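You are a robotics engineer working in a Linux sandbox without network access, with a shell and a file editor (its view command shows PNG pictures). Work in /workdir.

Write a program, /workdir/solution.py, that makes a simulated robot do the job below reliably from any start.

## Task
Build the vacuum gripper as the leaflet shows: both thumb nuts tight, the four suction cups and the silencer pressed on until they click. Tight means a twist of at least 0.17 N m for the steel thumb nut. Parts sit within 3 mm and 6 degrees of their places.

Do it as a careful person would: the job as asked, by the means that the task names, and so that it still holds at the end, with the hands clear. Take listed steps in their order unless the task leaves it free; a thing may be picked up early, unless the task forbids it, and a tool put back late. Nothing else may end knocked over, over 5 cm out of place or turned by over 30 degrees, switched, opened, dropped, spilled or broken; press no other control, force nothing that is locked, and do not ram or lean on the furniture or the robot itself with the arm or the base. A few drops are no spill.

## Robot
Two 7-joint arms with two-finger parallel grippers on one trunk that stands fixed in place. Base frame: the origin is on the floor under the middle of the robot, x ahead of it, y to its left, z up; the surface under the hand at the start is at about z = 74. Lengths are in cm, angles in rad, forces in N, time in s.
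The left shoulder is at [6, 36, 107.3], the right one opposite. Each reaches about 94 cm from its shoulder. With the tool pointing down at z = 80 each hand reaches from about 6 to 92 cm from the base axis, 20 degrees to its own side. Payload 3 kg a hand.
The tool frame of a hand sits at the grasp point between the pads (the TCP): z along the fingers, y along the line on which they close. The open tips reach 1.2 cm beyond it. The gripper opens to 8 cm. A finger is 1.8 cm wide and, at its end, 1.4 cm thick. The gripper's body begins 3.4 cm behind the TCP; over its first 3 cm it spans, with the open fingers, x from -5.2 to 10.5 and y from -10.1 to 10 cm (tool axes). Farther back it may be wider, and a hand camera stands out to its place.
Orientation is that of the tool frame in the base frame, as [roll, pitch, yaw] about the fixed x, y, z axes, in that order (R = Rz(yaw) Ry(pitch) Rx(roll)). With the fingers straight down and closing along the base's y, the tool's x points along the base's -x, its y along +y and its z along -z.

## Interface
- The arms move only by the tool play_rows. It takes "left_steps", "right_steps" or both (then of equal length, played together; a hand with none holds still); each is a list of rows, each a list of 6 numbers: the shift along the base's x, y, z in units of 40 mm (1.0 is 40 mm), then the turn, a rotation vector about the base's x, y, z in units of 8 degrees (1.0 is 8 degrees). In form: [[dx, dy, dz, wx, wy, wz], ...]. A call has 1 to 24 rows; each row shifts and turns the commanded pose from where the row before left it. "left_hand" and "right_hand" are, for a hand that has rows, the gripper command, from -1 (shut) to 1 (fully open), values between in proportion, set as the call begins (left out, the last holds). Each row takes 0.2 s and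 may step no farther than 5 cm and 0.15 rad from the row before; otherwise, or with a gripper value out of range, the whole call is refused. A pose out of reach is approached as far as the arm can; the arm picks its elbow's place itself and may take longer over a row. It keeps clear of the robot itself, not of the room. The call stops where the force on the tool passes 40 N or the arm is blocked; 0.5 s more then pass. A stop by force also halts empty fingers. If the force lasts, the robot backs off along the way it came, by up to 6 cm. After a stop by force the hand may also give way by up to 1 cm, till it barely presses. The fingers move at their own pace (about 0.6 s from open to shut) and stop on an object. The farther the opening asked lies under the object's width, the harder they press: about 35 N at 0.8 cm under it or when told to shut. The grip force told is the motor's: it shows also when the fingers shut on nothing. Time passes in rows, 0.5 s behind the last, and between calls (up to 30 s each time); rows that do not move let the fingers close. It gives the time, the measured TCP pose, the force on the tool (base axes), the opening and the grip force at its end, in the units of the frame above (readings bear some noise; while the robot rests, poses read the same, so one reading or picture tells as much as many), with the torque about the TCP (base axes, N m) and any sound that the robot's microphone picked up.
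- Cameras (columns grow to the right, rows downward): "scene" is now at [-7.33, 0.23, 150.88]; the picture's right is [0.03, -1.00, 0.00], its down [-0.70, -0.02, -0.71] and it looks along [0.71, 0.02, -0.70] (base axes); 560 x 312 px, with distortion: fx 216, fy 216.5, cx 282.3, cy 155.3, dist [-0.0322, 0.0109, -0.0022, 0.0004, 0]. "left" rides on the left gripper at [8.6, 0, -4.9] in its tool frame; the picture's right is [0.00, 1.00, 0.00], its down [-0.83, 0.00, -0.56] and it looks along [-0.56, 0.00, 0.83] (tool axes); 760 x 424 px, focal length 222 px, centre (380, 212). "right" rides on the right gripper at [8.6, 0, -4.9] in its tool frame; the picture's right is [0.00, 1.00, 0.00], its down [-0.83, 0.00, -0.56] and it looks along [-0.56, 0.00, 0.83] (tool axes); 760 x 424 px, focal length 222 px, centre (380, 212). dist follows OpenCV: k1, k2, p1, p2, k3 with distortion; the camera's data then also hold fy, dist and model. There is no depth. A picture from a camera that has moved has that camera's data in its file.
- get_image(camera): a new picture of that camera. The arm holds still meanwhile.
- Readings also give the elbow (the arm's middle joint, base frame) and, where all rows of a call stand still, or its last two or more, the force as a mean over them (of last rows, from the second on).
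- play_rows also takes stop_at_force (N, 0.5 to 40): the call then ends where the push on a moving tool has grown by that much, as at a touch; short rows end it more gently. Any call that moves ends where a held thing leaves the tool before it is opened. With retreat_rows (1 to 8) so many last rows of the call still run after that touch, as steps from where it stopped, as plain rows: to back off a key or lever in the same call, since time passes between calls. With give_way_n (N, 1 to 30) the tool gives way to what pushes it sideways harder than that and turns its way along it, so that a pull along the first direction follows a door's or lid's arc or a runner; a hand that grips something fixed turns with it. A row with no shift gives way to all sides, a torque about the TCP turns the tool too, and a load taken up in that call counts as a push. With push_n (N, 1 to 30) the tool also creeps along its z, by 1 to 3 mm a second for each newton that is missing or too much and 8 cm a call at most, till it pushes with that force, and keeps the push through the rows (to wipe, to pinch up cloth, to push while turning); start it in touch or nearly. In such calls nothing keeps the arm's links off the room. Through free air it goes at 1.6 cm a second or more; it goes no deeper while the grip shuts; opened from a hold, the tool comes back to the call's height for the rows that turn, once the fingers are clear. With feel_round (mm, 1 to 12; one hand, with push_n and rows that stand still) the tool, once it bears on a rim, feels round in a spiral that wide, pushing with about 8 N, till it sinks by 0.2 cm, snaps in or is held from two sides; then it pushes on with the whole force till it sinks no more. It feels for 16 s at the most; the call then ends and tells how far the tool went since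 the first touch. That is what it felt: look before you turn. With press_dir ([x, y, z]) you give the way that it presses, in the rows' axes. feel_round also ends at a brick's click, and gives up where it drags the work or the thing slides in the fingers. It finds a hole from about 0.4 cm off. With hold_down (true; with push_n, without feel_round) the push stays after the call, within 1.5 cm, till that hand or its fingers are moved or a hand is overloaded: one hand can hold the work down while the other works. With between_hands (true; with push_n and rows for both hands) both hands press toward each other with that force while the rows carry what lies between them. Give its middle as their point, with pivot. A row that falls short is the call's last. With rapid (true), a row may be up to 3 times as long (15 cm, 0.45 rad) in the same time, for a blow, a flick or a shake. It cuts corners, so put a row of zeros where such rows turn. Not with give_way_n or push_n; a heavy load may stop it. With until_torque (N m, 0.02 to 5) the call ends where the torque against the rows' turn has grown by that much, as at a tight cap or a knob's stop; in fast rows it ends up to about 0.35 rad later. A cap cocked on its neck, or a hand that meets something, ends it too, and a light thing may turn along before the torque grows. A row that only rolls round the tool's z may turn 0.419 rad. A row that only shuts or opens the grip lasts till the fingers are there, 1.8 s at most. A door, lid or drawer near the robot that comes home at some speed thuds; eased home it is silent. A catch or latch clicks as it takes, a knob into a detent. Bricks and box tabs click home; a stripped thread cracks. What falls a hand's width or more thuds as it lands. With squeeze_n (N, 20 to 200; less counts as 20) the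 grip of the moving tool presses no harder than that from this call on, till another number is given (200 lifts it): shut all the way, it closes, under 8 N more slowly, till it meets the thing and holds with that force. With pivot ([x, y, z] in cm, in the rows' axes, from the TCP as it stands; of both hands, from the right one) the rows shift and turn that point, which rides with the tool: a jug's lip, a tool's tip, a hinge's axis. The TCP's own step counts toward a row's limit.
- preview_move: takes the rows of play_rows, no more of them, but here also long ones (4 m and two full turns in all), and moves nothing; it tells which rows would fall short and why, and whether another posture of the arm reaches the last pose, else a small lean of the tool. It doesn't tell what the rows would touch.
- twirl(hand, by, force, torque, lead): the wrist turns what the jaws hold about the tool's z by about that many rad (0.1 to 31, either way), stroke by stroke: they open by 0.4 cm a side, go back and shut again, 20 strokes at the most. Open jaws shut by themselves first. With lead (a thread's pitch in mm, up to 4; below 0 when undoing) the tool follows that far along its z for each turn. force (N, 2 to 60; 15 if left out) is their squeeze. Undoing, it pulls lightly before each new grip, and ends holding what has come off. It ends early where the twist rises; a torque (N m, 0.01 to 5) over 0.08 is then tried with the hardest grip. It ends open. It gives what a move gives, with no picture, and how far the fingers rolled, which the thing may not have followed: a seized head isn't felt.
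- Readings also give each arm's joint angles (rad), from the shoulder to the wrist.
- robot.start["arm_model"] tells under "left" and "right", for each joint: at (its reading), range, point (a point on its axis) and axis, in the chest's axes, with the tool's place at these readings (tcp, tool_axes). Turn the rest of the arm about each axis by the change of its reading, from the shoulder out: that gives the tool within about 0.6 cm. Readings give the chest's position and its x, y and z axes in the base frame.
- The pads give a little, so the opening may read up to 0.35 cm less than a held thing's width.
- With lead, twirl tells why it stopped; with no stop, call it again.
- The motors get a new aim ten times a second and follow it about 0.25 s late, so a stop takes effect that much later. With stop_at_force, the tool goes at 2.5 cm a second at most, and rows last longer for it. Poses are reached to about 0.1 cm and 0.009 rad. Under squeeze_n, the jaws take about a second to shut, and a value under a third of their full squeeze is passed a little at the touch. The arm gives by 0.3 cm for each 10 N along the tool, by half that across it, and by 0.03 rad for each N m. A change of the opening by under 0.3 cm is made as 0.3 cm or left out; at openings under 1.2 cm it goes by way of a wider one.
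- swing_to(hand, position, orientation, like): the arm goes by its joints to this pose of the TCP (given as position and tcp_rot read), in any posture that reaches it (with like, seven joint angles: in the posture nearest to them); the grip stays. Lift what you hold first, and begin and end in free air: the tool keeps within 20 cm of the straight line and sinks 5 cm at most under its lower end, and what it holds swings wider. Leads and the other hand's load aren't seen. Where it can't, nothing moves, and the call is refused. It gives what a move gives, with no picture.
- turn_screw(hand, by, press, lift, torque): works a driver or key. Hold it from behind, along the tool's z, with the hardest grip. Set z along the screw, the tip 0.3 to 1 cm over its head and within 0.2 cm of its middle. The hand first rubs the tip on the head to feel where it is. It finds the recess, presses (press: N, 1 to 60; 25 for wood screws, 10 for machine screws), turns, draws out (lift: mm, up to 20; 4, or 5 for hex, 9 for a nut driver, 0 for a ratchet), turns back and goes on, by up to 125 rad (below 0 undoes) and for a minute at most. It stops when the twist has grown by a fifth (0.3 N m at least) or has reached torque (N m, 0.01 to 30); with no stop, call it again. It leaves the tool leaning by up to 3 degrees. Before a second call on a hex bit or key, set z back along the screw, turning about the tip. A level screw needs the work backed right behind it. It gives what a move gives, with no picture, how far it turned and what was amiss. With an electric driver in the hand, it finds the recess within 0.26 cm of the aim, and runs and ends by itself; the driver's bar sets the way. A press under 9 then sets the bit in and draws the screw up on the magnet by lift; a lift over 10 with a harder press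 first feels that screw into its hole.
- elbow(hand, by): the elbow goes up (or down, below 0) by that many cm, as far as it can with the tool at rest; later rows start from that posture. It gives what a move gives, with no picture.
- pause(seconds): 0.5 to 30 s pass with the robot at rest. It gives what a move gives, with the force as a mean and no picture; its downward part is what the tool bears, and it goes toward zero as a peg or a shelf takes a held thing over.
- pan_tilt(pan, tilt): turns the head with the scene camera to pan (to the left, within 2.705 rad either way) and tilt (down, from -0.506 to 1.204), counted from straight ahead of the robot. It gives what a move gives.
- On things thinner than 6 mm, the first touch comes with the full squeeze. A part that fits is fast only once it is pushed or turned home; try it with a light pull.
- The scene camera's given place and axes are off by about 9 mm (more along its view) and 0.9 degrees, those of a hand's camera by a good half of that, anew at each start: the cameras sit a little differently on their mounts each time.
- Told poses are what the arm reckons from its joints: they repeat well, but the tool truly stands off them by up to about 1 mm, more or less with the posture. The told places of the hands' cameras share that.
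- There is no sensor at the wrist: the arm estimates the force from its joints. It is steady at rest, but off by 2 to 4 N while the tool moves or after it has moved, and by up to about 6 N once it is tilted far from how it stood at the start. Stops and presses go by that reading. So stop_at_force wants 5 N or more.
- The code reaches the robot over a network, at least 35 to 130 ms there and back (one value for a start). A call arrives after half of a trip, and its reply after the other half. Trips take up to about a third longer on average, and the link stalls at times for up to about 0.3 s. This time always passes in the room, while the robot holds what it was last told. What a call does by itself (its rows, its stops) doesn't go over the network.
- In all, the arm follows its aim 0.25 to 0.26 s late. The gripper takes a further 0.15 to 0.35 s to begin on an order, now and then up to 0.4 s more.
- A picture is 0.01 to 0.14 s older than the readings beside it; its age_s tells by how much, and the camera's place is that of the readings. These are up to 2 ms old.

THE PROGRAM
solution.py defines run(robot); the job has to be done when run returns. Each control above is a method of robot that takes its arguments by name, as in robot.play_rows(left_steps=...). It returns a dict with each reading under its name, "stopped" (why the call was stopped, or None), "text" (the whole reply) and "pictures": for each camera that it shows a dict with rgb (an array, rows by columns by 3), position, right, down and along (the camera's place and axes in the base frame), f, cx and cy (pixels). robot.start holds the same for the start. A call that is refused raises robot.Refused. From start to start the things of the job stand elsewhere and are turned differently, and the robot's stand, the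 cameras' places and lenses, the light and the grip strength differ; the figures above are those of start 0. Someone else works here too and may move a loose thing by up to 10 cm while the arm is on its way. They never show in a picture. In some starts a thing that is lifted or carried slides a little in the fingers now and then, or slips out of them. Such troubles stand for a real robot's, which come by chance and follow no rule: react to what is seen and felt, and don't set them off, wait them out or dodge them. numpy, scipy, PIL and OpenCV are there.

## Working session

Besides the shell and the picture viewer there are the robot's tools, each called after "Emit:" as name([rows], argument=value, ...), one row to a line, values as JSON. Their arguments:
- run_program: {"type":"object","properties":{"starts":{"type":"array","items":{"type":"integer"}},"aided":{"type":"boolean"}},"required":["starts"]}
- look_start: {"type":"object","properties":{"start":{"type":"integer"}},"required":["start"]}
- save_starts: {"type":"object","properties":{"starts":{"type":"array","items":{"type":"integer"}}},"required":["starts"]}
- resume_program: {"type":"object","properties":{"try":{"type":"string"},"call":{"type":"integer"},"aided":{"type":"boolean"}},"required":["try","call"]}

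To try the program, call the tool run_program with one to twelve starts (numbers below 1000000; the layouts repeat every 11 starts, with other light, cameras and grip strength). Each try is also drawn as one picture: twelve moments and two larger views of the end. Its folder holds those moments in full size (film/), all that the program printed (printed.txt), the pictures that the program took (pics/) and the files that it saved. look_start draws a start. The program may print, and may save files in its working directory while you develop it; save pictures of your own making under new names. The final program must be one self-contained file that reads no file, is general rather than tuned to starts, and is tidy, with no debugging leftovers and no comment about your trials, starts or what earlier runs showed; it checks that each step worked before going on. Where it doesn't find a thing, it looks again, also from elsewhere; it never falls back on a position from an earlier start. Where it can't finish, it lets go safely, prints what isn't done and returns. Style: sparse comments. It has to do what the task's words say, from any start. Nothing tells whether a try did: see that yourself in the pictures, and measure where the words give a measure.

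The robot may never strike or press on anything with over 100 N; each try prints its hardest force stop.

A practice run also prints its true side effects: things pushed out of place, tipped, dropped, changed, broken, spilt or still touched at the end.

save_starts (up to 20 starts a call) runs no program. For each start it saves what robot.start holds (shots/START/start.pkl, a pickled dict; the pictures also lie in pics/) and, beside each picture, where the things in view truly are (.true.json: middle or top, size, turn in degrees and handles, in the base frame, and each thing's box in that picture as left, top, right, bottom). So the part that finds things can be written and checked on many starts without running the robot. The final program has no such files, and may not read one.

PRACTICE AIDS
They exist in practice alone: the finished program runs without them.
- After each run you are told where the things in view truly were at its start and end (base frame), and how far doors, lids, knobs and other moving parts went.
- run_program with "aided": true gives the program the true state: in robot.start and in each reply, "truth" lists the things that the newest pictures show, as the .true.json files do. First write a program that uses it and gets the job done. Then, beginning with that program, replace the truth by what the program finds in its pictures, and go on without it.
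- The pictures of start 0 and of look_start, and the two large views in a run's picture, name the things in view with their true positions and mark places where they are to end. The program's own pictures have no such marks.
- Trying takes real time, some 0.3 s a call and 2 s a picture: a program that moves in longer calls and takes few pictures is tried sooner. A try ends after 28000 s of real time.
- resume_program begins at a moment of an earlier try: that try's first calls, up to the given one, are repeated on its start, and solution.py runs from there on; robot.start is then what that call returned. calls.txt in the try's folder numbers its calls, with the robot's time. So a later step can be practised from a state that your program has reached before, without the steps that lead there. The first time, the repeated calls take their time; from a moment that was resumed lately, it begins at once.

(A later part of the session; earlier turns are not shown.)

```bash
cd /workdir; ls -la dev; wc -l dev/p*.py
```

```text
total 1724
drwxr-xr-x 2 agent agent   4096 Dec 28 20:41 .
drwxr-xr-x 8 agent agent   4096 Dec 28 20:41 ..
-rw-r--r-- 1 agent agent   3488 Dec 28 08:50 P0.pkl
-rw-r--r-- 1 agent agent    990 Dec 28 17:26 aim.py
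-rw-r--r-- 1 agent agent   1990 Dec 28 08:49 ba0.py
-rw-r--r-- 1 agent agent   2034 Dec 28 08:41 base.py
-rw-r--r-- 1 agent agent    421 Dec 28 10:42 build.py
-rw-r--r-- 1 agent agent   1508 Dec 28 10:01 c1.py
-rw-r--r-- 1 agent agent    697 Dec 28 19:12 calls.py
-rw-r--r-- 1 agent agent    741 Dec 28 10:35 d1.py
-rw-r--r-- 1 agent agent   1722 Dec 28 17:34 d10.py
-rw-r--r-- 1 agent agent    531 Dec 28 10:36 d2.py
-rw-r--r-- 1 agent agent    516 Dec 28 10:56 d3.py
-rw-r--r-- 1 agent agent    312 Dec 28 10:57 d4.py
-rw-r--r-- 1 agent agent    360 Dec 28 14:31 d5.py
-rw-r--r-- 1 agent agent    705 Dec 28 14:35 d6.py
-rw-r--r-- 1 agent agent    244 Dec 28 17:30 d7.py
-rw-r--r-- 1 agent agent    946 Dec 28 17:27 d8.py
-rw-r--r-- 1 agent agent   1787 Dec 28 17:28 d9.py
-rw-r--r-- 1 agent agent    748 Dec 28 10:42 e_drag.py
-rw-r--r-- 1 agent agent   1466 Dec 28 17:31 e_elbow.py
-rw-r--r-- 1 agent agent    915 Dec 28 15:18 e_hand.py
-rw-r--r-- 1 agent agent    862 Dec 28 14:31 e_meet.py
-rw-r--r-- 1 agent agent    310 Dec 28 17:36 ed.py
-rw-r--r-- 1 agent agent   1625 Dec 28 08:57 exp.py
-rw-r--r-- 1 agent agent   2615 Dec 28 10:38 fit0.pkl
-rw-r--r-- 1 agent agent   7432 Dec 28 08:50 fit0.py
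-rw-r--r-- 1 agent agent   2615 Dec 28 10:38 fit1.pkl
-rw-r--r-- 1 agent agent   2615 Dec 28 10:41 fit10.pkl
-rw-r--r-- 1 agent agent   2615 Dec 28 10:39 fit2.pkl
-rw-r--r-- 1 agent agent   2615 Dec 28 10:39 fit3.pkl
-rw-r--r-- 1 agent agent   2615 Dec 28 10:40 fit4.pkl
-rw-r--r-- 1 agent agent   2615 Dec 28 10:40 fit5.pkl
-rw-r--r-- 1 agent agent   2615 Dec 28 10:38 fit6.pkl
-rw-r--r-- 1 agent agent   2615 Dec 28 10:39 fit7.pkl
-rw-r--r-- 1 agent agent   2615 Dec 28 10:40 fit8.pkl
-rw-r--r-- 1 agent agent   2615 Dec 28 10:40 fit9.pkl
-rw-r--r-- 1 agent agent   1949 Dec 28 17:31 hooks.py
-rw-r--r-- 1 agent agent   1130 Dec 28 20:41 lib.py
-rw-r--r-- 1 agent agent    176 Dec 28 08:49 m0.npy
-rw-r--r-- 1 agent agent  97572 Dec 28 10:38 map0.pkl
-rw-r--r-- 1 agent agent 112668 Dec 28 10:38 map1.pkl
-rw-r--r-- 1 agent agent 101148 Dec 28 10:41 map10.pkl
-rw-r--r-- 1 agent agent  98964 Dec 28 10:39 map2.pkl
-rw-r--r-- 1 agent agent 102156 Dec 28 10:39 map3.pkl
-rw-r--r-- 1 agent agent 107364 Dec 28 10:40 map4.pkl
-rw-r--r-- 1 agent agent  99828 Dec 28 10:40 map5.pkl
-rw-r--r-- 1 agent agent  97044 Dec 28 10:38 map6.pkl
-rw-r--r-- 1 agent agent 116052 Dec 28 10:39 map7.pkl
-rw-r--r-- 1 agent agent 110220 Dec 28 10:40 map8.pkl
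-rw-r--r-- 1 agent agent 108348 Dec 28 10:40 map9.pkl
-rw-r--r-- 1 agent agent   2146 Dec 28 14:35 mock.py
-rw-r--r-- 1 agent agent    530 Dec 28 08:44 mont.py
-rw-r--r-- 1 agent agent    684 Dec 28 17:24 nuts.py
-rw-r--r-- 1 agent agent   1615 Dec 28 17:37 o1.txt
-rw-r--r-- 1 agent agent   1490 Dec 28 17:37 o2.txt
-rw-r--r-- 1 agent agent  10126 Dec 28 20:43 p1_motion.py
-rw-r--r-- 1 agent agent   7881 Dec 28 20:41 p2_shapes.py
-rw-r--r-- 1 agent agent  11586 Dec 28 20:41 p3_vision.py
-rw-r--r-- 1 agent agent  18562 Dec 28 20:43 p4_find.py
-rw-r--r-- 1 agent agent  12942 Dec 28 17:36 p5_plan.py
-rw-r--r-- 1 agent agent  20024 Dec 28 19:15 p6_job.py
-rw-r--r-- 1 agent agent   1594 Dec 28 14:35 plot.py
-rw-r--r-- 1 agent agent 252164 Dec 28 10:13 rays.pkl
-rw-r--r-- 1 agent agent    719 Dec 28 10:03 t1.py
-rw-r--r-- 1 agent agent   1560 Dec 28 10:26 t2.py
-rw-r--r-- 1 agent agent   1044 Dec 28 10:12 t3.py
-rw-r--r-- 1 agent agent   1937 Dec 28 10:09 t4.py
-rw-r--r-- 1 agent agent   1619 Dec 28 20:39 t5.py
-rw-r--r-- 1 agent agent   1478 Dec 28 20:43 t6.py
-rw-r--r-- 1 agent agent   1461 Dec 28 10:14 t7.py
-rw-r--r-- 1 agent agent    620 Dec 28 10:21 t8.py
-rwxr-xr-x 1 agent agent    261 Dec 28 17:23 tr.sh
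-rw-r--r-- 1 agent agent    313 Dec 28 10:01 truth.py
-rw-r--r-- 1 agent agent    330 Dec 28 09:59 v1.py
-rw-r--r-- 1 agent agent    235 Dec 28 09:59 v2.py
-rw-r--r-- 1 agent agent   1601 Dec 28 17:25 vw.py
-rw-r--r-- 1 agent agent   2203 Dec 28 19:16 x_nut.py
  261 dev/p1_motion.py
  185 dev/p2_shapes.py
  202 dev/p3_vision.py
  358 dev/p4_find.py
  220 dev/p5_plan.py
  416 dev/p6_job.py
   30 dev/plot.py
 1672 total
```

```bash
cd /workdir/dev; cat p1_motion.py p2_shapes.py
```

```text
"""Builds the vacuum gripper: stems, clamp bars, thumb nuts, suction cups, silencer. Lengths in cm."""
import copy
import heapq
import itertools

import cv2
import numpy as np
from scipy import ndimage
from scipy.optimize import least_squares
from scipy.spatial.transform import Rotation

X, Y, Z = np.eye(3)
DOWN = np.diag([-1.0, 1.0, -1.0])
SIDES = ("left", "right")
TABLE = 74.0
TIP = 1.2
WRIST = 6.5


class Trouble(Exception):
    """A step went wrong; the bench is looked over again before going on."""


# ---------------------------------------------------------------- geometry

def unit(v):
    return v / np.maximum(np.linalg.norm(v, axis=-1, keepdims=True), 1e-9)


def rot(v):
    return cv2.Rodrigues(np.asarray(v, float))[0]


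def rotvec(R):
    return Rotation.from_matrix(R).as_rotvec()


def pose(R=np.eye(3), p=(0, 0, 0)):
    T = np.eye(4)
    T[:3, :3], T[:3, 3] = R, p
    return T


def inv(T):
    return pose(T[:3, :3].T, -T[:3, :3].T @ T[:3, 3])


def apply(T, points):
    return np.asarray(points, float) @ T[:3, :3].T + T[:3, 3]


def shifted(T, d):
    return pose(T[:3, :3], T[:3, 3] + d)


def at_height(T, z):
    return shifted(T, Z * (z - T[2, 3]))


def backed(T, d):
    return shifted(T, -d * T[:3, 2])


def turned(T, v, about):
    R = rot(v)
    return pose(R @ T[:3, :3], R @ (T[:3, 3] - about) + about)


def swing(a, b):
    """Rotation vector of the shortest turn from direction a to b."""
    c = np.cross(a, b)
    return unit(c) * np.arctan2(np.linalg.norm(c), a @ b)


def tool(p, yaw=0.0, pitch=0.0, roll=0.0):
    """Tool pose; a pitch above 0 lowers the camera's side."""
    return pose(rot(Z * yaw) @ rot(-Y * pitch) @ rot(X * roll) @ DOWN, p)


def wrap(a):
    return (a + np.pi) % (2 * np.pi) - np.pi


# ---------------------------------------------------------------- arms

class Arm:
    def __init__(self, bot, side):
        start = bot.robot.start
        model = start["arm_model"][side]
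        points, z = np.array(model["point"]), np.array(model["tool_axes"])[2]
        hand = np.array(model["tcp"]) - points[4]
        self.bot, self.side = bot, side
        self.shoulder = np.array(start["chest position"]) + points[1]
        self.out = np.sign(self.shoulder[1])
        self.upper, self.fore = np.linalg.norm(points[3] - points[1]), np.linalg.norm(points[4] - points[3])
        self.drop = hand @ z
        self.offset = np.linalg.norm(hand - self.drop * z)
        self.sense = -np.sign(np.array(model["axis"][6]) @ z)
        self.limits = model["range"][6]
        self.stroke = self.limits[1] - self.limits[0] - 0.5
        self.rest = tool([58, 54 * self.out, 95])
        self.camera = Camera()
        self.posture = start[f"{side}_joint angles"]
        self.width = 8.0
        self.held = None

    def read(self, name):
        return self.bot.reading[f"{self.side}_{name}"]

    @property
    def pose(self):
        return pose(Rotation.from_euler("xyz", self.read("tcp_rot")).as_matrix(), self.read("position"))

    @property
    def parked(self):
        return np.linalg.norm(self.pose[:3, 3] - self.rest[:3, 3]) < 2

    @property
    def twisted(self):
        """Whether the upper arm has turned far from its first posture."""
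        return abs(self.read("joint angles")[2] - self.posture[2]) > 1.1

    def wrist(self, T):
        """Wrist point, reach to spare and last joint's angle for tool poses T."""
        z = T[..., :3, 2]
        flange = T[..., :3, 3] - self.drop * z
        u = flange - self.shoulder
        u = unit(u - z * (u * z).sum(-1, keepdims=True))
        point = flange - self.offset * u
        x = -T[..., :3, 0]
        angle = self.sense * np.arctan2((np.cross(u, x) * -z).sum(-1), (u * x).sum(-1))
        middle = np.mean(self.limits)
        spare = self.upper + self.fore - np.linalg.norm(point - self.shoulder, axis=-1)
        return point, spare, wrap(angle - middle) + middle

    def bend(self, T):
        """The angle between the forearm and the tool while the elbow is up."""
        line = self.wrist(T)[0] - self.shoulder
        d = np.linalg.norm(line, axis=-1)
        elbow = np.arccos(np.clip((self.fore ** 2 + d ** 2 - self.upper ** 2) / (2 * self.fore * d), -1, 1))
        return np.arccos((unit(line) * T[..., :3, 2]).sum(-1)) - elbow

    def strain(self, T, spare=0.8):
        """A cost for tool poses T that grows toward the arm's limits and is infinite beyond them."""
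        _, left, angle = self.wrist(T)
        room, bend = np.minimum(angle - self.limits[0], self.limits[1] - angle), self.bend(T)
        cost = 0.6 * np.maximum(2.5 - left, 0) + 3 * np.maximum(0.8 - left, 0) + np.maximum(0.7 - room, 0)
        possible = (left > spare) & (room > 0.2) & (bend > -0.1) & (T[..., 1, 3] * self.out > -21)
        return np.where(possible, cost + 2 * np.maximum(0.3 - bend, 0), np.inf)

    def gets_to(self, points, spare=1.2):
        """Whether the tool reaches these points while it points down."""
        T = np.broadcast_to(tool((0, 0, 0)), (*points.shape[:-1], 4, 4)).copy()
        T[..., :3, 3] = points
        return (self.wrist(T)[1] > spare) & (points[..., 1] * self.out > -20)

    def between(self, A, B, step=4.8, turn=0.4):
        """Poses from A to B, rolling the way round that the last joint allows."""
        lean = swing(A[:3, 2], B[:3, 2])
        rest = A[:3, :3].T @ rot(-lean) @ B[:3, :3]
        roll = np.arctan2(rest[1, 0], rest[0, 0])
        if abs(roll) > 0.3:
            wanted = self.sense * (self.wrist(A)[2] - self.wrist(B)[2])
            roll = wanted + wrap(roll - wanted)
        shift = B[:3, 3] - A[:3, 3]
        n = max(1, int(np.ceil(max(np.linalg.norm(shift) / step, np.hypot(roll, np.linalg.norm(lean)) / turn))))
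        return [pose(rot(lean * f) @ A[:3, :3] @ rot(Z * roll * f), A[:3, 3] + shift * f)
                for f in np.arange(1, n + 1) / n]

    def route(self, *goals, step=4.8, wait=0, settle=0):
        """Poses through the goals, with a short rest at each corner."""
        poses = [self.pose] * (1 + wait)
        for goal in goals:
            if len(poses) > 1 + wait and np.allclose(goal, poses[-1], atol=0.02):
                continue
            poses += [poses[-1]] * (len(poses) > 1 + wait) + self.between(poses[-1], goal, step)
        return poses + [poses[-1]] * settle

    def move(self, *goals, width=None, step=4.8, wait=0, settle=0, **options):
        return self.bot.play({self: self.route(*goals, step=step, wait=wait, settle=settle)}, {self: width}, **options)

    def shift(self, d, **options):
        return self.move(shifted(self.pose, d), **options)

    def stroke_left(self, T):
        """How far the upright tool can still turn clockwise from T."""
        return self.sense * (self.wrist(T)[2] - np.mean(self.limits)) + self.stroke / 2

    def twist(self, angle, push):
        """Shuts the fingers, bears down and turns clockwise."""
        T, n = shifted(self.pose, -push * Z), int(np.ceil(angle / 0.4))
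        turns = [turned(T, -Z * angle * k / n, T[:3, 3]) for k in range(n + 1)]
        return self.bot.play({self: [self.pose] * 5 + turns + turns[-1:] * 2}, {self: 0}, rapid=False)

    def swing_to(self, T):
        """Goes to a pose in free air by the joints, back into the first posture."""
        angles = Rotation.from_matrix(T[:3, :3]).as_euler("xyz").tolist()
        self.bot.note(self.bot.robot.swing_to(hand=self.side, position=T[:3, 3].tolist(), orientation=angles,
                                              like=self.posture))

    def trim(self, goal):
        """Takes out what the last move missed of its goal."""
        for _ in range(2):
            error = inv(self.pose) @ goal
            if np.linalg.norm(error[:3, 3]) > 0.035 or np.linalg.norm(rotvec(error[:3, :3])) > 0.008:
                self.move(goal, settle=1)

    def grip(self, width):
        self.move(width=width, wait=1)
        return self.read("opening")

    def look(self):
        picture = self.bot.robot.get_image(camera=self.side)["pictures"][self.side]
        view = View(picture, self.camera, self.pose, self.read("opening"))
        keep(view, picture, self)  #dbg
        return view


class Bot:
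    def __init__(self, robot):
        self.robot, self.reading = robot, robot.start
        self.arms = [Arm(self, side) for side in SIDES]
        self.sounds = ""

    def other(self, arm):
        return self.arms[arm is self.arms[0]]

    def note(self, reading):
        self.reading = reading
        self.sounds += " ".join(line for line in reading["text"].split("\n") if line.startswith("heard"))
        noted(self)  #dbg

    @staticmethod
    def rows(poses):
        return np.array([np.r_[(B[:3, 3] - A[:3, 3]) / 4, np.degrees(rotvec(B[:3, :3] @ A[:3, :3].T)) / 8]
                         for A, B in zip(poses, poses[1:])]).round(5)

    def can_play(self, arm, route):
        rows = self.rows(route[::len(route) // 24 + 1] + route[-1:])[:24]
        text = self.robot.preview_move(**{f"{arm.side}_steps": rows.tolist()})["text"]
        self.calls += 1  #dbg
        if "short" in text: say(self, "  preview", arm.side, text[:300])  #dbg
        return "short" not in text

    def play(self, routes, widths=None, **options):
        """Runs the arms through their poses; returns why it stopped, if it did."""
        n = max(len(route) for route in routes.values())
        for first in range(0, n - 1, 24):
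            call = {}
            for arm, route in routes.items():
                rows = self.rows((route + route[-1:] * (n - len(route)))[first:first + 25])
                call[f"{arm.side}_steps"] = rows.tolist()
                if np.radians(8) * np.linalg.norm(rows[:, 3:], axis=1).max() > 0.148:
                    call["rapid"] = True
                width = (widths or {}).get(arm)
                if width is not None and width != arm.width:
                    call[f"{arm.side}_hand"], arm.width = float(np.clip(width / 4 - 1, -1, 1)), width
            self.note(self.robot.play_rows(**{**call, **options}))
            if self.reading["stopped"]:
                return self.reading["stopped"]
        return None


# ---------------------------------------------------------------- shapes

SOCKETS = [(x, y) for y in (-2.9, 2.9) for x in (-4.6, 4.6)]
STUDS = [(0, -2.9), (0, 2.9)]
PORT = (8.16, 0)
DECK = 1.8
ROUND = np.linspace(0, 2 * np.pi, 32, endpoint=False)


def radial(angles):
    return np.stack([np.cos(angles), np.sin(angles), 0 * angles], -1)


def grid(*axes):
    return np.stack(np.meshgrid(*axes, indexing="ij"), -1)


def box_distance(boxes, p):
    """Distance from points p to the nearest box (rows of low and high corner); below 0 inside."""
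    nearest = np.inf
    for box in boxes:
        d = np.maximum(box[:3] - p, p - box[3:])
        outside = np.sqrt((np.maximum(d, 0) ** 2).sum(-1))
        nearest = np.minimum(nearest, np.where(outside > 0, outside, d.max(-1)))
    return nearest


def corners(boxes):
    return np.vstack([grid(*zip(box[:3], box[3:])).reshape(-1, 3) for box in boxes])


def box_surface(box, spacing):
    p = grid(*(np.linspace(a, b, 2 + int((b - a) / spacing)) for a, b in zip(box[:3], box[3:]))).reshape(-1, 3)
    return p[box_distance([box], p) > -1e-6]


def line_edges(a, b, n1, n2, crease=False, spacing=0.25):
    """Edge samples as rows of point, step along the edge, both faces' normals and crease flag."""
    n = max(1, int(round(np.linalg.norm(b - a) / spacing)))
    return np.array([np.r_[a + (b - a) * f, (b - a) / n, n1, n2, crease] for f in (np.arange(n) + 0.5) / n])


def ring_edges(r, centre, n1=(0, 1), n2=(1, 0), crease=True):
    u = radial(ROUND)
    step = np.cross(Z, u) * r * ROUND[1]
    return np.c_[centre + r * u, step, n1[0] * u + n1[1] * Z, n2[0] * u + n2[1] * Z, np.full(len(u), crease)]


def outline_edges(corners, z, crease):
    corners = [np.array([x, y, z]) for x, y in corners]
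    return np.vstack([line_edges(a, b, Z if z else -Z, unit(np.cross(b - a, Z)), crease)
                      for a, b in zip(corners, corners[1:] + corners[:1])])


class Shape:
    """A solid given by boxes or by a turned profile of (radius, height) pairs."""

    def __init__(self, boxes=(), profile=(), edges=None, coloured=9.0):
        self.boxes, self.profile, self.scale = np.array(boxes, float), np.array(profile, float), np.ones(3)
        if len(profile):
            r, h = self.profile.max(0)
            self.low, self.high = np.array([-r, -r, 0]), np.array([r, r, h])
        else:
            self.low, self.high = self.boxes[:, :3].min(0), self.boxes[:, 3:].max(0)
        self.middle, self.radius = (self.low + self.high) / 2, np.linalg.norm(self.high - self.low) / 2
        self.cloud = np.vstack([r * radial(ROUND[::3]) + z * Z for r, z in self.rings(0.5)] +
                               [box_surface(box, 0.6) for box in self.boxes])
        self.edges = self.turned_edges() if edges is None else edges
        self.edges = self.edges[self.edges[:, 2] <= coloured]

    def rings(self, spacing):
        return [a + (b - a) * f for a, b in zip(self.profile, self.profile[1:]) if b[1] > a[1]
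                for f in np.linspace(0, 1, 2 + int((b[1] - a[1]) / spacing))]

    def turned_edges(self):
        points = np.vstack([[0, 0], self.profile, [0, self.high[2]]])
        normals = unit(np.diff(points, axis=0)[:, ::-1] * [1, -1])
        rows = []
        for k, (r, z) in enumerate(self.profile):
            (r1, z1), (r2, z2) = normals[k], normals[k + 1]
            if r1 * z2 - z1 * r2 > 0:
                rows.append(ring_edges(r, z * Z, normals[k], normals[k + 1], False))
            far, top = points[k + 2]
            if top > z:
                rows += [line_edges(r * u + z * Z, far * u + top * Z, r2 * v + z2 * Z, r2 * w + z2 * Z)
                         for u, v, w in zip(*(radial(ROUND + d * ROUND[1]) for d in (0, -0.5, 0.5)))]
        return np.vstack(rows)

    def distance(self, p):
        if not len(self.profile):
            return box_distance(self.boxes, p)
        p = p / self.scale
        radius = np.interp(p[..., 2], self.profile[:, 1], self.profile[:, 0])
        return np.maximum(np.hypot(p[..., 0], p[..., 1]) - radius, abs(p[..., 2] - self.middle[2]) - self.middle[2])

    def layer(self, inner, outer, spacing):
        """Points whose distance from the surface lies between inner and outer."""
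        axes = [m + spacing * np.arange(-n, n + 1) for m, n in
                zip(self.middle, ((self.high - self.middle + max(outer, 0)) // spacing).astype(int))]
        p = grid(*axes).reshape(-1, 3)
        d = self.distance(p)
        return p[(d > inner) & (d <= outer)]


def manifold_shape():
    outline = [(-6.2, -4.5), (6.2, -4.5), (6.2, -1.6), (9.8, -1.6), (9.8, 1.6), (6.2, 1.6), (6.2, 4.5), (-6.2, 4.5)]
    boxes = [(-6.2, -4.5, 0, 6.2, 4.5, DECK), (6.2, -1.6, 0, 9.8, 1.6, DECK)]
    boxes += [(x - 0.3, y - 0.3, DECK, x + 0.3, y + 0.3, 4.4) for x, y in STUDS]
    edges = [outline_edges(outline, DECK, True), ring_edges(0.34, (*PORT, DECK))]
    edges += [ring_edges(0.89, (x, y, DECK)) for x, y in SOCKETS]
    return Shape(boxes, edges=np.vstack(edges))


def bar_shape():
    outline = [(-5.9, -1.1), (5.9, -1.1), (5.9, 1.1), (-5.9, 1.1)]
    edges = [outline_edges(outline, z, False) for z in (0, 1)]
    edges += [ring_edges(r, (x, 0, 1)) for x, r in ((-4.6, 0.66), (0, 0.37), (4.6, 0.66))]
    return Shape([(-5.9, -1.1, 0, 5.9, 1.1, 1)], edges=np.vstack(edges))


def hand_boxes(opening):
    """Fingers, body, camera and wrist flange in the tool frame."""
    w = opening / 2
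    finger = np.array([(-0.9, w, -0.6, 0.9, w + 1.45, TIP), (-1.0, w, -1.5, 1.0, w + 1.95, -0.6),
                       (-1.1, w, -3.4, 1.1, w + 2.65, -1.5)])
    body = [(-2.2, -10.2, -4.6, 2.2, 10.2, -3.4), (-3.2, -10.2, -11, 3.2, 10.2, -4.6), (-5.3, -2.2, -9, -3, 2.2, -4.8),
            (3, -1.6, -11, 11, 1.6, -3.8), (-4.5, -4.5, -16, 4.5, 4.5, -11)]
    return np.vstack([finger, finger[:, [0, 4, 2, 3, 1, 5]] * [1, -1, 1, 1, -1, 1], body])


SHAPES = {
    "manifold": manifold_shape(),
    "bar": bar_shape(),
    "stem": Shape(profile=[(0.68, 0), (0.79, 0.13), (0.79, 0.85), (0.6, 0.85), (0.6, 3.38), (0.39, 3.38), (0.39, 3.95),
                           (0.3, 4.3)], coloured=3.4),
    "cup": Shape(profile=[(0.66, 0), (0.74, 0.1), (0.74, 1.1), (1.03, 1.33), (0.62, 1.67), (1.2, 2.2)]),
    "silencer": Shape(profile=[(0.28, 0), (0.28, 1.2), (0.64, 1.2), (0.75, 1.35), (0.75, 3.1), (0.62, 3.3)]),
    "nut": Shape(profile=[(1.25, 0), (1.25, 1.4)],
                 edges=np.vstack([ring_edges(r, z * Z, (0, up)) for r in (1.25, 0.32) for z, up in ((1.4, 1), (0, -1))])),
}


def squashed(width):
    """A cup as it looks between fingers that close along its y."""
    shape = Shape(profile=SHAPES["cup"].profile)
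    shape.scale = np.array([1, min(width / 2.3, 1), 1])
    shape.edges[:, :6] *= np.tile(shape.scale, 2)
    shape.edges[:, 6:12] = unit(shape.edges[:, 6:12].reshape(-1, 2, 3) / shape.scale).reshape(-1, 6)
    return shape


class Thing:
    def __init__(self, kind, T, shape=None, slots=()):
        self.kind, self.T, self.shape, self.slots = kind, T, shape or SHAPES[kind], slots
        self.support = self.score = self.moves = 0
        self.astray = False

    def at(self, T):
        return Thing(self.kind, T, self.shape, self.slots)

    def pieces(self, without=None):
        """The thing itself and whatever is mounted on it."""
        mounted = [slot.part(self) for slot in self.slots if slot.filled and slot is not without]
        return [Thing(self.kind, self.T) if self.slots else self] + mounted

    @property
    def middle(self):
        return apply(self.T, self.shape.middle)

    @property
    def cloud(self):
        return apply(self.T, self.shape.cloud)

    @property
    def upright(self):
        return self.T[2, 2] > 0.99

    @property
    def toppled(self):
        return self.T[2, 2] < 0.4

    def distance(self, points):
        return self.shape.distance(apply(inv(self.T), points))
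```

```bash
cd /workdir/dev; cat p6_job.py
```

```text
# ---------------------------------------------------------------- the job

# Tool place (for the left hand), yaw and pitch of each picture; the second round is for what the first misses.
SURVEYS = [[((62, 17, 96), 0, 0), ((66, 19, 93), 0, 0.4), ((69, 24, 93), 1.5, 0), ((70, 20, 92), 0, -0.3),
            ((76, 19, 93), -1.5, 0), ((76, 18, 93), -3.0, -0.15)],
           [((72, 44, 94), -1.5, 0), ((68, 46, 94), 0.5, 0.2), ((60, 42, 92), 0.3, -0.3), ((60, 16, 90), -1.5, -0.1)]]
DEPTH = {"stem": 0.8, "bar": 3.5, "nut": 1.6, "cup": 0.9, "silencer": 1.2}
LEAD = 0.1
TIGHT = 0.19
IN_HAND = (0.2, 0.1, 0.06, 0.005, 0.03, 0.01)
HANDED = (0.15, 0.1, 0.15, 0.005, 0.02, 0.01)


class Job:
    def __init__(self, robot):
        self.bot, self.bench = Bot(robot), Bench()
        self.plan = Planner(self.bot, self.bench)

    # ---- moving about

    def go(self, arm, *goals, **options):
        stop = arm.move(*goals, **options)
        self.check_hold(arm)
        miss = np.linalg.norm(arm.pose[:3, 3] - goals[-1][:3, 3])
        if stop or miss > 0.8:
            raise Trouble(f"the {arm.side} hand did not get there ({stop or 'out of reach'})")

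    def check_hold(self, arm):
        if arm.held and arm.read("opening") < 0.4 * arm.held.width:
            kind, arm.held, self.bench.carried = arm.held.thing.kind, None, None
            raise Trouble(f"the {kind} slipped out of the fingers")

    def above(self, arm, T):
        """The pose over T at which the hand and its load clear everything on the bench."""
        low = min(apply(T, corners(hand_boxes(arm.width)))[:, 2].min(), arm.wrist(T)[0][2] - WRIST)
        if arm.held:
            low = min(low, apply(T @ arm.held.hold, arm.held.thing.shape.cloud)[:, 2].min())
        tallest = max([t.cloud[:, 2].max() for t in self.bench.pieces()] if self.bench.manifold else [TABLE + 7])
        return shifted(T, Z * max(max(tallest + 1.4, TABLE + 6.2) - low, 0))

    @staticmethod
    def drawn_in(arm, T):
        """The pose near T at which the hand has room to turn."""
        out = (T[:3, 3] - arm.shoulder) * [1, 1, 0]
        return shifted(T, -unit(out) * max(np.linalg.norm(out) - 79, 0))

    def travel(self, arm, goal, width=None, settle=2):
        self.park(self.bot.other(arm))
        if arm.twisted:
            self.park(arm)
        here, there = self.above(arm, arm.pose), self.above(arm, goal)
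        self.go(arm, here, self.drawn_in(arm, here), self.drawn_in(arm, there), there, width=width, settle=settle)

    def park(self, arm):
        if not arm.parked:
            here = self.above(arm, arm.pose)
            if arm.move(here, self.drawn_in(arm, here), arm.rest):
                raise Trouble(f"the {arm.side} hand was stopped on its way back")
        if arm.twisted or not arm.parked:
            say(self.bot, "swing", arm.side, arm.pose[:3, 3], np.array(arm.read("joint angles")))  #dbg
            arm.swing_to(arm.rest)
        self.check_hold(arm)

    def survey(self):
        bot, views = self.bot, []
        for arm in bot.arms:
            if arm.pose[2, 3] < TABLE + 16 or arm.pose[1, 3] * arm.out < 15 or arm.twisted:
                self.park(arm)
        for stations in SURVEYS:
            for (x, y, z), yaw, pitch in stations:
                if bot.play({a: a.route(tool((x, y * a.out, z), yaw * a.out, pitch), settle=2) for a in bot.arms}):
                    raise Trouble("a hand was stopped on its way to look")
                views += [arm.look() for arm in bot.arms]
            for arm in bot.arms:
                self.check_hold(arm)
            if self.bench.update(views):
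                break
        show(self)  #dbg
        if self.bench.manifold is None:
            raise Trouble("the manifold was not found")

    # ---- taking and leaving

    def take(self, grasp, slot=None):
        """Looks at a thing from above, lowers the open fingers round it and shuts them."""
        arm, thing = grasp.arm, grasp.thing
        self.travel(arm, grasp.T, grasp.opening)
        before = thing.T
        refit([arm.look()], thing, self.bench.loose if thing.slots else self.bench.pieces(slot))
        say(self.bot, "take", thing.kind, arm.side, thing.middle, "seen", thing.support, thing.T[:3, 3] - before[:3, 3], grasp.T[:3, 2])  #dbg
        if thing.support < 0.5:
            raise Trouble(f"the {thing.kind} is not where it was")
        goal = thing.T @ inv(grasp.hold)
        self.go(arm, at_height(goal, arm.pose[2, 3]), goal, stop_at_force=10)
        actual = inv(arm.pose) @ thing.T
        self.shut(grasp)
        grasp.hold[[0, 2], 3] = actual[[0, 2], 3]

    def shut(self, grasp):
        opening = grasp.arm.grip(0)
        say(self.bot, "  opening", opening, grasp.arm.read("ft_force"))  #dbg
        if not 0.45 * grasp.width < opening < grasp.width + 0.4:
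            grasp.arm.grip(max(grasp.opening, opening + 0.8))
            raise Trouble(f"the fingers did not close on the {grasp.thing.kind}")

    def pick(self, grasp):
        self.take(grasp)
        self.bench.loose.remove(grasp.thing)
        grasp.arm.held, self.bench.carried = grasp, grasp.thing

    def set_down(self, arm, setting=None):
        grasp, thing = arm.held, arm.held.thing
        setting = setting or self.plan.spot(grasp, thing.T[:3, :3])
        if setting is None:
            raise Trouble(f"there is no free place for the {thing.kind}")
        goal = setting.thing.T @ inv(grasp.hold)
        self.travel(arm, goal, settle=0)
        self.go(arm, shifted(goal, 2.5 * Z))
        stop = arm.move(shifted(goal, -0.03 * Z), step=0.4, stop_at_force=7)
        self.check_hold(arm)
        say(self.bot, "set down", stop and "STOP", arm.pose[:3, 3] - goal[:3, 3], arm.read("ft_force"), goal[:3, 3])  #dbg
        if arm.pose[2, 3] > goal[2, 3] + 1.0:
            raise Trouble(f"something lies where the {thing.kind} was to go")
        thing.T = shifted(setting.thing.T, (arm.pose - goal)[:3, 3] * [1, 1, 0])
        arm.held = self.bench.carried = None
        self.bench.loose.append(thing)
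        arm.grip(grasp.opening)

    def relay(self, things, avoid=np.zeros((0, 3))):
        """Moves the first of the things that can be moved to a better place."""
        for thing in things:
            if thing.moves < 3 and (found := self.plan.relay(thing, avoid)):
                thing.moves += 1
                self.pick(found[0])
                self.set_down(found[0].arm, found[1])
                return True
        return False

    def hand_over(self, grasp):
        """Passes a part that lay or stood on its head to the other hand, which then holds it upright."""
        giver, taker, thing = grasp.arm, self.bot.other(grasp.arm), grasp.thing
        here = self.drawn_in(giver, at_height(giver.pose, 93))
        self.go(giver, at_height(giver.pose, 93), here)
        for A, B in self.plan.meetings(grasp)[:12]:
            if self.bot.can_play(giver, giver.route(A)):
                self.go(giver, A, settle=1)
                if self.bot.can_play(taker, taker.route(backed(B, 9), B)):
                    break
        else:
            raise Trouble(f"the hands cannot meet to turn the {thing.kind} up")
        say(self.bot, "hand over", A[:3, 2], B[:3, 2], A[:3, 1], A[:3, 3])  #dbg
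        second = Grasp(taker, giver.pose @ inv(A) @ B, GRIPS[thing.kind][1], thing=thing)
        second.hold = inv(B) @ A @ grasp.hold
        self.go(taker, backed(second.T, 9), backed(second.T, 4), width=second.opening + 0.6, settle=1)
        try:
            taker.look()  #dbg
            self.go(taker, second.T, stop_at_force=8)
            self.check_hold(giver)
            taker.trim(second.T)
            self.shut(second)
            giver.held, taker.held, thing.T = None, second, np.eye(4)
            giver.grip(grasp.opening + 0.6)
        finally:
            empty = giver if taker.held else taker
            empty.move(backed(empty.pose, 9))
            self.park(empty)
        self.check_hold(taker)

    def haul(self):
        """Pulls the manifold nearer, once its way is clear."""
        found = self.plan.haul()
        if not found:
            raise Trouble("the manifold cannot be brought within reach")
        grasp, shift, swept, blocking = found
        say(self.bot, "haul", shift, [t.kind for t in blocking])  #dbg
        if blocking:
            if not self.relay(blocking, swept):
                raise Trouble("the manifold's way cannot be cleared")
            return
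        self.take(grasp)
        try:
            self.go(grasp.arm, shifted(grasp.arm.pose, shift), stop_at_force=20)
        finally:
            grasp.arm.grip(grasp.opening)
        self.survey()

    # ---- mounting

    def sight(self, arm, slot):
        """The tool pose that seats the held part, from one picture of both it and the manifold."""
        bench, grasp, view = self.bench, arm.held, arm.look()
        shape = squashed(arm.read("opening")) if slot.kind == "cup" else None
        part = Thing(slot.kind, view.hand @ grasp.hold, shape)
        if shape:
            part.T = part.T @ pose(rot(Z * (heading(grasp.hold[1]) - np.pi / 2)))
        refit([view], bench.manifold, bench.loose + [part])
        if bench.manifold.support < 0.45:
            raise Trouble("the manifold is not where it was")
        kept = part.at(part.T)
        fit([view], {kept: np.zeros(6)}, bench.things(), reaches=(2,))
        fit([view], {part: HANDED if slot.kind == "silencer" else IN_HAND}, bench.things(), reaches=(8, 6, 4, 3, 2, 2), axes=view.hand[:3, :3])
        d = inv(view.hand) @ part.T  #dbg
        say(self.bot, "  sight", bench.manifold.support, kept.support, part.support, "in hand", d[:3, 3] - grasp.hold[:3, 3], rotvec(d[:3, :3] @ grasp.hold[:3, :3].T))  #dbg
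        held, seat = kept.T, bench.seat(slot)
        if part.support > max(kept.support, 0.45):
            slid = np.linalg.norm(part.middle - kept.middle) > 0.25
            held = part.T if slid else shifted(part.T, (kept.middle - part.middle) / 2)
        if slot.kind != "bar":
            seat = pose(rot(swing(held[:3, 2], Z)) @ held[:3, :3], seat[:3, 3])
        elif seat[:3, 0] @ held[:3, 0] < 0:
            seat = seat @ pose(rot(Z * np.pi))
        return seat @ inv(held) @ view.hand

    def insert(self, arm, goal):
        """Lowers the held part to the goal, feeling for the hole if it lands on a rim."""
        reaches = [2, 4]
        for _ in range(6):
            arm.move(at_height(arm.pose, goal[2, 3] - 0.04), step=0.3, stop_at_force=7)
            height = arm.pose[2, 3]
            say(self.bot, "  insert", self.bot.reading['stopped'] and "STOP", arm.pose[:3, 3] - goal[:3, 3], arm.read("ft_force"))  #dbg
            if height > goal[2, 3] + 0.3:
                arm.shift(-0.4 * Z, step=0.2)
                say(self.bot, "  leant", arm.pose[:3, 3] - goal[:3, 3], arm.read("ft_force"))  #dbg
            self.check_hold(arm)
            if arm.pose[2, 3] < goal[2, 3] + 0.35:
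                return True
            if arm.pose[2, 3] > height - 0.25:
                if not reaches:
                    break
                arm.move(wait=3, push_n=8, feel_round=reaches.pop(0))
                say(self.bot, "  felt", arm.pose[:3, 3] - goal[:3, 3], arm.read("ft_force"), self.bot.reading["text"].split("clock")[0])  #dbg
                arm.shift(0.3 * Z)
        return False

    def mount(self, arm):
        seating = self.plan.seating(arm.held, self.bench.next_slots())
        if seating is None:
            return self.set_down(arm)
        setting, slot = seating
        self.travel(arm, setting.T)
        goal = self.sight(arm, slot)
        hover = shifted(goal, Z * (DEPTH[slot.kind] + 0.6))
        self.go(arm, at_height(goal, arm.pose[2, 3]), hover, step=2, settle=2)
        goal = self.sight(arm, slot)
        arm.trim(at_height(goal, arm.pose[2, 3]))
        self.bot.sounds = ""
        if not self.insert(arm, shifted(goal, Z * CATCH[slot.kind])):
            arm.move(at_height(arm.pose, hover[2, 3]), step=0.5)
            raise Trouble(f"the {slot.kind} did not go in")
        grasp, slot.filled, slot.proud = arm.held, True, CATCH[slot.kind]
        arm.held = self.bench.carried = None
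        self.fasten(grasp, slot)

    def refasten(self, slot):
        part, points = slot.part(self.bench.manifold), self.bench.obstacles(slot)
        grasp = next(self.plan.grasps(part, self.plan.servers(slot), points=points), None)
        if grasp is None:
            raise Trouble(f"the {slot.kind} cannot be gripped where it sits")
        self.take(grasp, slot)
        self.bot.sounds = ""
        if slot.kind == "bar":
            self.insert(grasp.arm, shifted(grasp.arm.pose, -slot.proud * Z))
        self.fasten(grasp, slot)

    def fasten(self, grasp, slot):
        """Makes the gripped part fast, lets go and looks whether it sits."""
        arm, bench = grasp.arm, self.bench
        try:
            if slot.kind == "nut":
                slot.fast = self.tighten(grasp, slot)
            else:
                slot.fast = slot.kind in ("stem", "bar") or self.press(arm)
        finally:
            arm.grip(grasp.opening)
        slot.proud *= not slot.fast
        there = shifted(bench.manifold.T, ((arm.pose @ grasp.hold)[:3, 3] - bench.seat(slot)[:3, 3]) * [1, 1, 0])
        angles = np.r_[0, -0.07, 0.07, -0.07 * np.arange(2, 14)] if slot.kind == "nut" else (0, -0.05, 0.05)
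        self.go(arm, self.above(arm, arm.pose), settle=1)
        view = arm.look()
        refit([view], bench.manifold, bench.loose, starts=[turned(there, Z * a, arm.pose[:3, 3]) for a in angles])
        if bench.manifold.support < 0.45:
            raise Trouble("the manifold has shifted")
        bench.inspect([view], slot)
        say(self.bot, "  sits", slot.filled, slot.fast, *self.bench.seen, "spin", heading((bench.manifold.T @ inv(there))[:, 0]))  #dbg
        if not slot.fast:
            raise Trouble(f"the {slot.kind} does not sit as it should")

    def press(self, arm):
        """Pushes harder and harder, giving way sideways, till the part clicks."""
        force, sunk, stop = np.zeros(3), 0.0, None
        while "snap" not in self.bot.sounds and not stop and sunk < 3.6:
            step = 0.4 if force[2] < 24 else 0.25
            stop = arm.shift(0.015 * force * [1, 1, 0] - step * Z, step=0.15)
            force, sunk = np.array(arm.read("ft_force")), sunk + step
            say(self.bot, "  press", sunk, arm.pose[:3, 3], force, self.bot.sounds, stop)  #dbg
        arm.shift(Z * max(0.06 * force[2], 0.01), step=0.4)
        return "snap" in self.bot.sounds

    def tighten(self, grasp, slot):
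        """Runs a nut down in long strokes, then turns it on in small steps till it holds enough twist."""
        arm, slot.proud = grasp.arm, max(slot.proud, 0)
        centre = at_height(arm.pose, self.bench.seat(slot)[2, 3] + GRIPS["nut"][0] + PAD)[:3, 3]
        free = slot.proud - (0.0 if slot.proud == CATCH["nut"] else LEAD)
        arm.grip(grasp.opening)
        for _ in range(24):
            angle = min(2 * np.pi * free / LEAD - 0.15, arm.stroke)
            start = tool(centre + max(slot.proud, 0) * Z, heading(-arm.pose[:, 0]))
            start = turned(start, Z * max(min(max(angle, 0) + 1.5, arm.stroke) - arm.stroke_left(start), 0), centre)
            self.go(arm, start)
            twist = self.turn_nut(grasp, angle)
            sunk = LEAD * (arm.stroke_left(start) - arm.stroke_left(arm.pose)) / (2 * np.pi)
            slot.proud, free = slot.proud - sunk, free - sunk
            say(self.bot, "  stroke", 6 - slot.proud / LEAD, "twist", twist, arm.read("ft_force"))  #dbg
            if twist > TIGHT or slot.proud < -LEAD:
                return twist > TIGHT
        return False

    def turn_nut(self, grasp, free):
        """Turns by the free angle or, near the seat, step by step; returns the twist that the nut held."""
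        arm, felt = grasp.arm, []
        idle = [arm.read("ft_torque")[2]]
        stop = arm.twist(free, 0.08) if free > 0.3 else arm.twist(0.1, 0.3)
        while free <= 0.3 and not stop and len(felt) < 14 and sum(t > idle[0] + TIGHT + 0.05 for t in felt) < 4:
            stop = arm.move(turned(arm.pose, -0.08 * Z, arm.pose[:3, 3]), settle=2)
            felt.append(arm.read("ft_torque")[2])
        if stop or arm.read("opening") < 0.8 * grasp.width:
            raise Trouble("the fingers lost the nut")
        if felt:
            arm.shift(0.3 * Z)
        arm.grip(grasp.opening)
        idle.append(arm.read("ft_torque")[2])
        if felt: say(self.bot, "  felt twist", np.array(idle), np.array(felt) - np.mean(idle))  #dbg
        return sorted(felt)[-3] - np.mean(idle) if felt else 0.0

    # ---- the order of the work

    def step(self):
        """Does the next thing that brings the gripper nearer to being built."""
        bench, plan, slots = self.bench, self.plan, self.bench.next_slots()
        for arm in self.bot.arms:
            if arm.held:
                ready = arm.held.thing.kind == slots[0].kind == "silencer" and arm.held.thing.upright
                return self.mount(arm) if ready else self.set_down(arm)
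        if not all(plan.servers(slot) for slot in bench.slots if not slot.fast):
            return self.haul()
        for slot in slots:
            if slot.filled:
                return self.refasten(slot)
        if not any(slot.filled for slot in bench.slots) and self.relay(filter(plan.walled_in, bench.loose)):
            return None
        parts = [thing for thing in bench.loose if thing.kind == slots[0].kind]
        strays = [thing for thing in bench.loose if bench.manifold.distance(thing.cloud).min() < 0.2]
        if self.relay([thing for thing in strays if thing not in parts]):
            return None
        parts = [thing for thing in strays if thing in parts] or parts
        if not parts:
            raise Trouble(f"no {slots[0].kind} was found")
        if grasp := plan.direct(parts, slots):
            self.pick(grasp)
            return self.mount(grasp.arm)
        for part in parts:
            if part.toppled and (grasp := next(plan.grasps(part, plan.takers(part), by_end=True), None)):
                self.pick(grasp)
                return self.hand_over(grasp)
        near = [t for t in bench.loose if t not in parts and min(p.distance(t.cloud).min() for p in parts) < 9]
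        if not self.relay(parts + near):
            raise Trouble(f"no way was found to take a {slots[0].kind}")
        return None

    def work(self):
        """Builds till a last look over the bench finds every part in its place."""
        self.survey()
        for _ in range(80):
            if not self.bench.next_slots():
                return
            self.step()
            if not self.bench.next_slots():
                self.survey()
        raise Trouble("the work is getting nowhere")

    def let_go(self, arm):
        try:
            self.set_down(arm)
        except Trouble:
            if arm.held:
                arm.move(at_height(arm.pose, TABLE + TIP), step=0.5, stop_at_force=7)
                arm.grip(arm.held.opening)
                arm.held = None

    def finish(self):
        """Leaves nothing in the hands and takes them clear."""
        for arm in sorted(self.bot.arms, key=lambda a: a.held is None):
            try:
                if arm.held:
                    self.let_go(arm)
                self.park(arm)
            except (Trouble, self.bot.robot.Refused) as trouble:
                print(f"The {arm.side} hand could not be taken clear:", trouble)


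def run(robot):
    job = Job(robot)
    for _ in range(6):
        try:
            job.work()
            break
        except (Trouble, robot.Refused) as trouble:
            print("Looking again:", trouble)
            say(job.bot, "TROUBLE", trouble)  #dbg
            job.plan.variety += 0.15
    job.finish()
    for slot in job.bench.slots:
        if not slot.fast:
            print(f"Not done: a {slot.kind} is not {'fast' if slot.filled else 'mounted'}")
```

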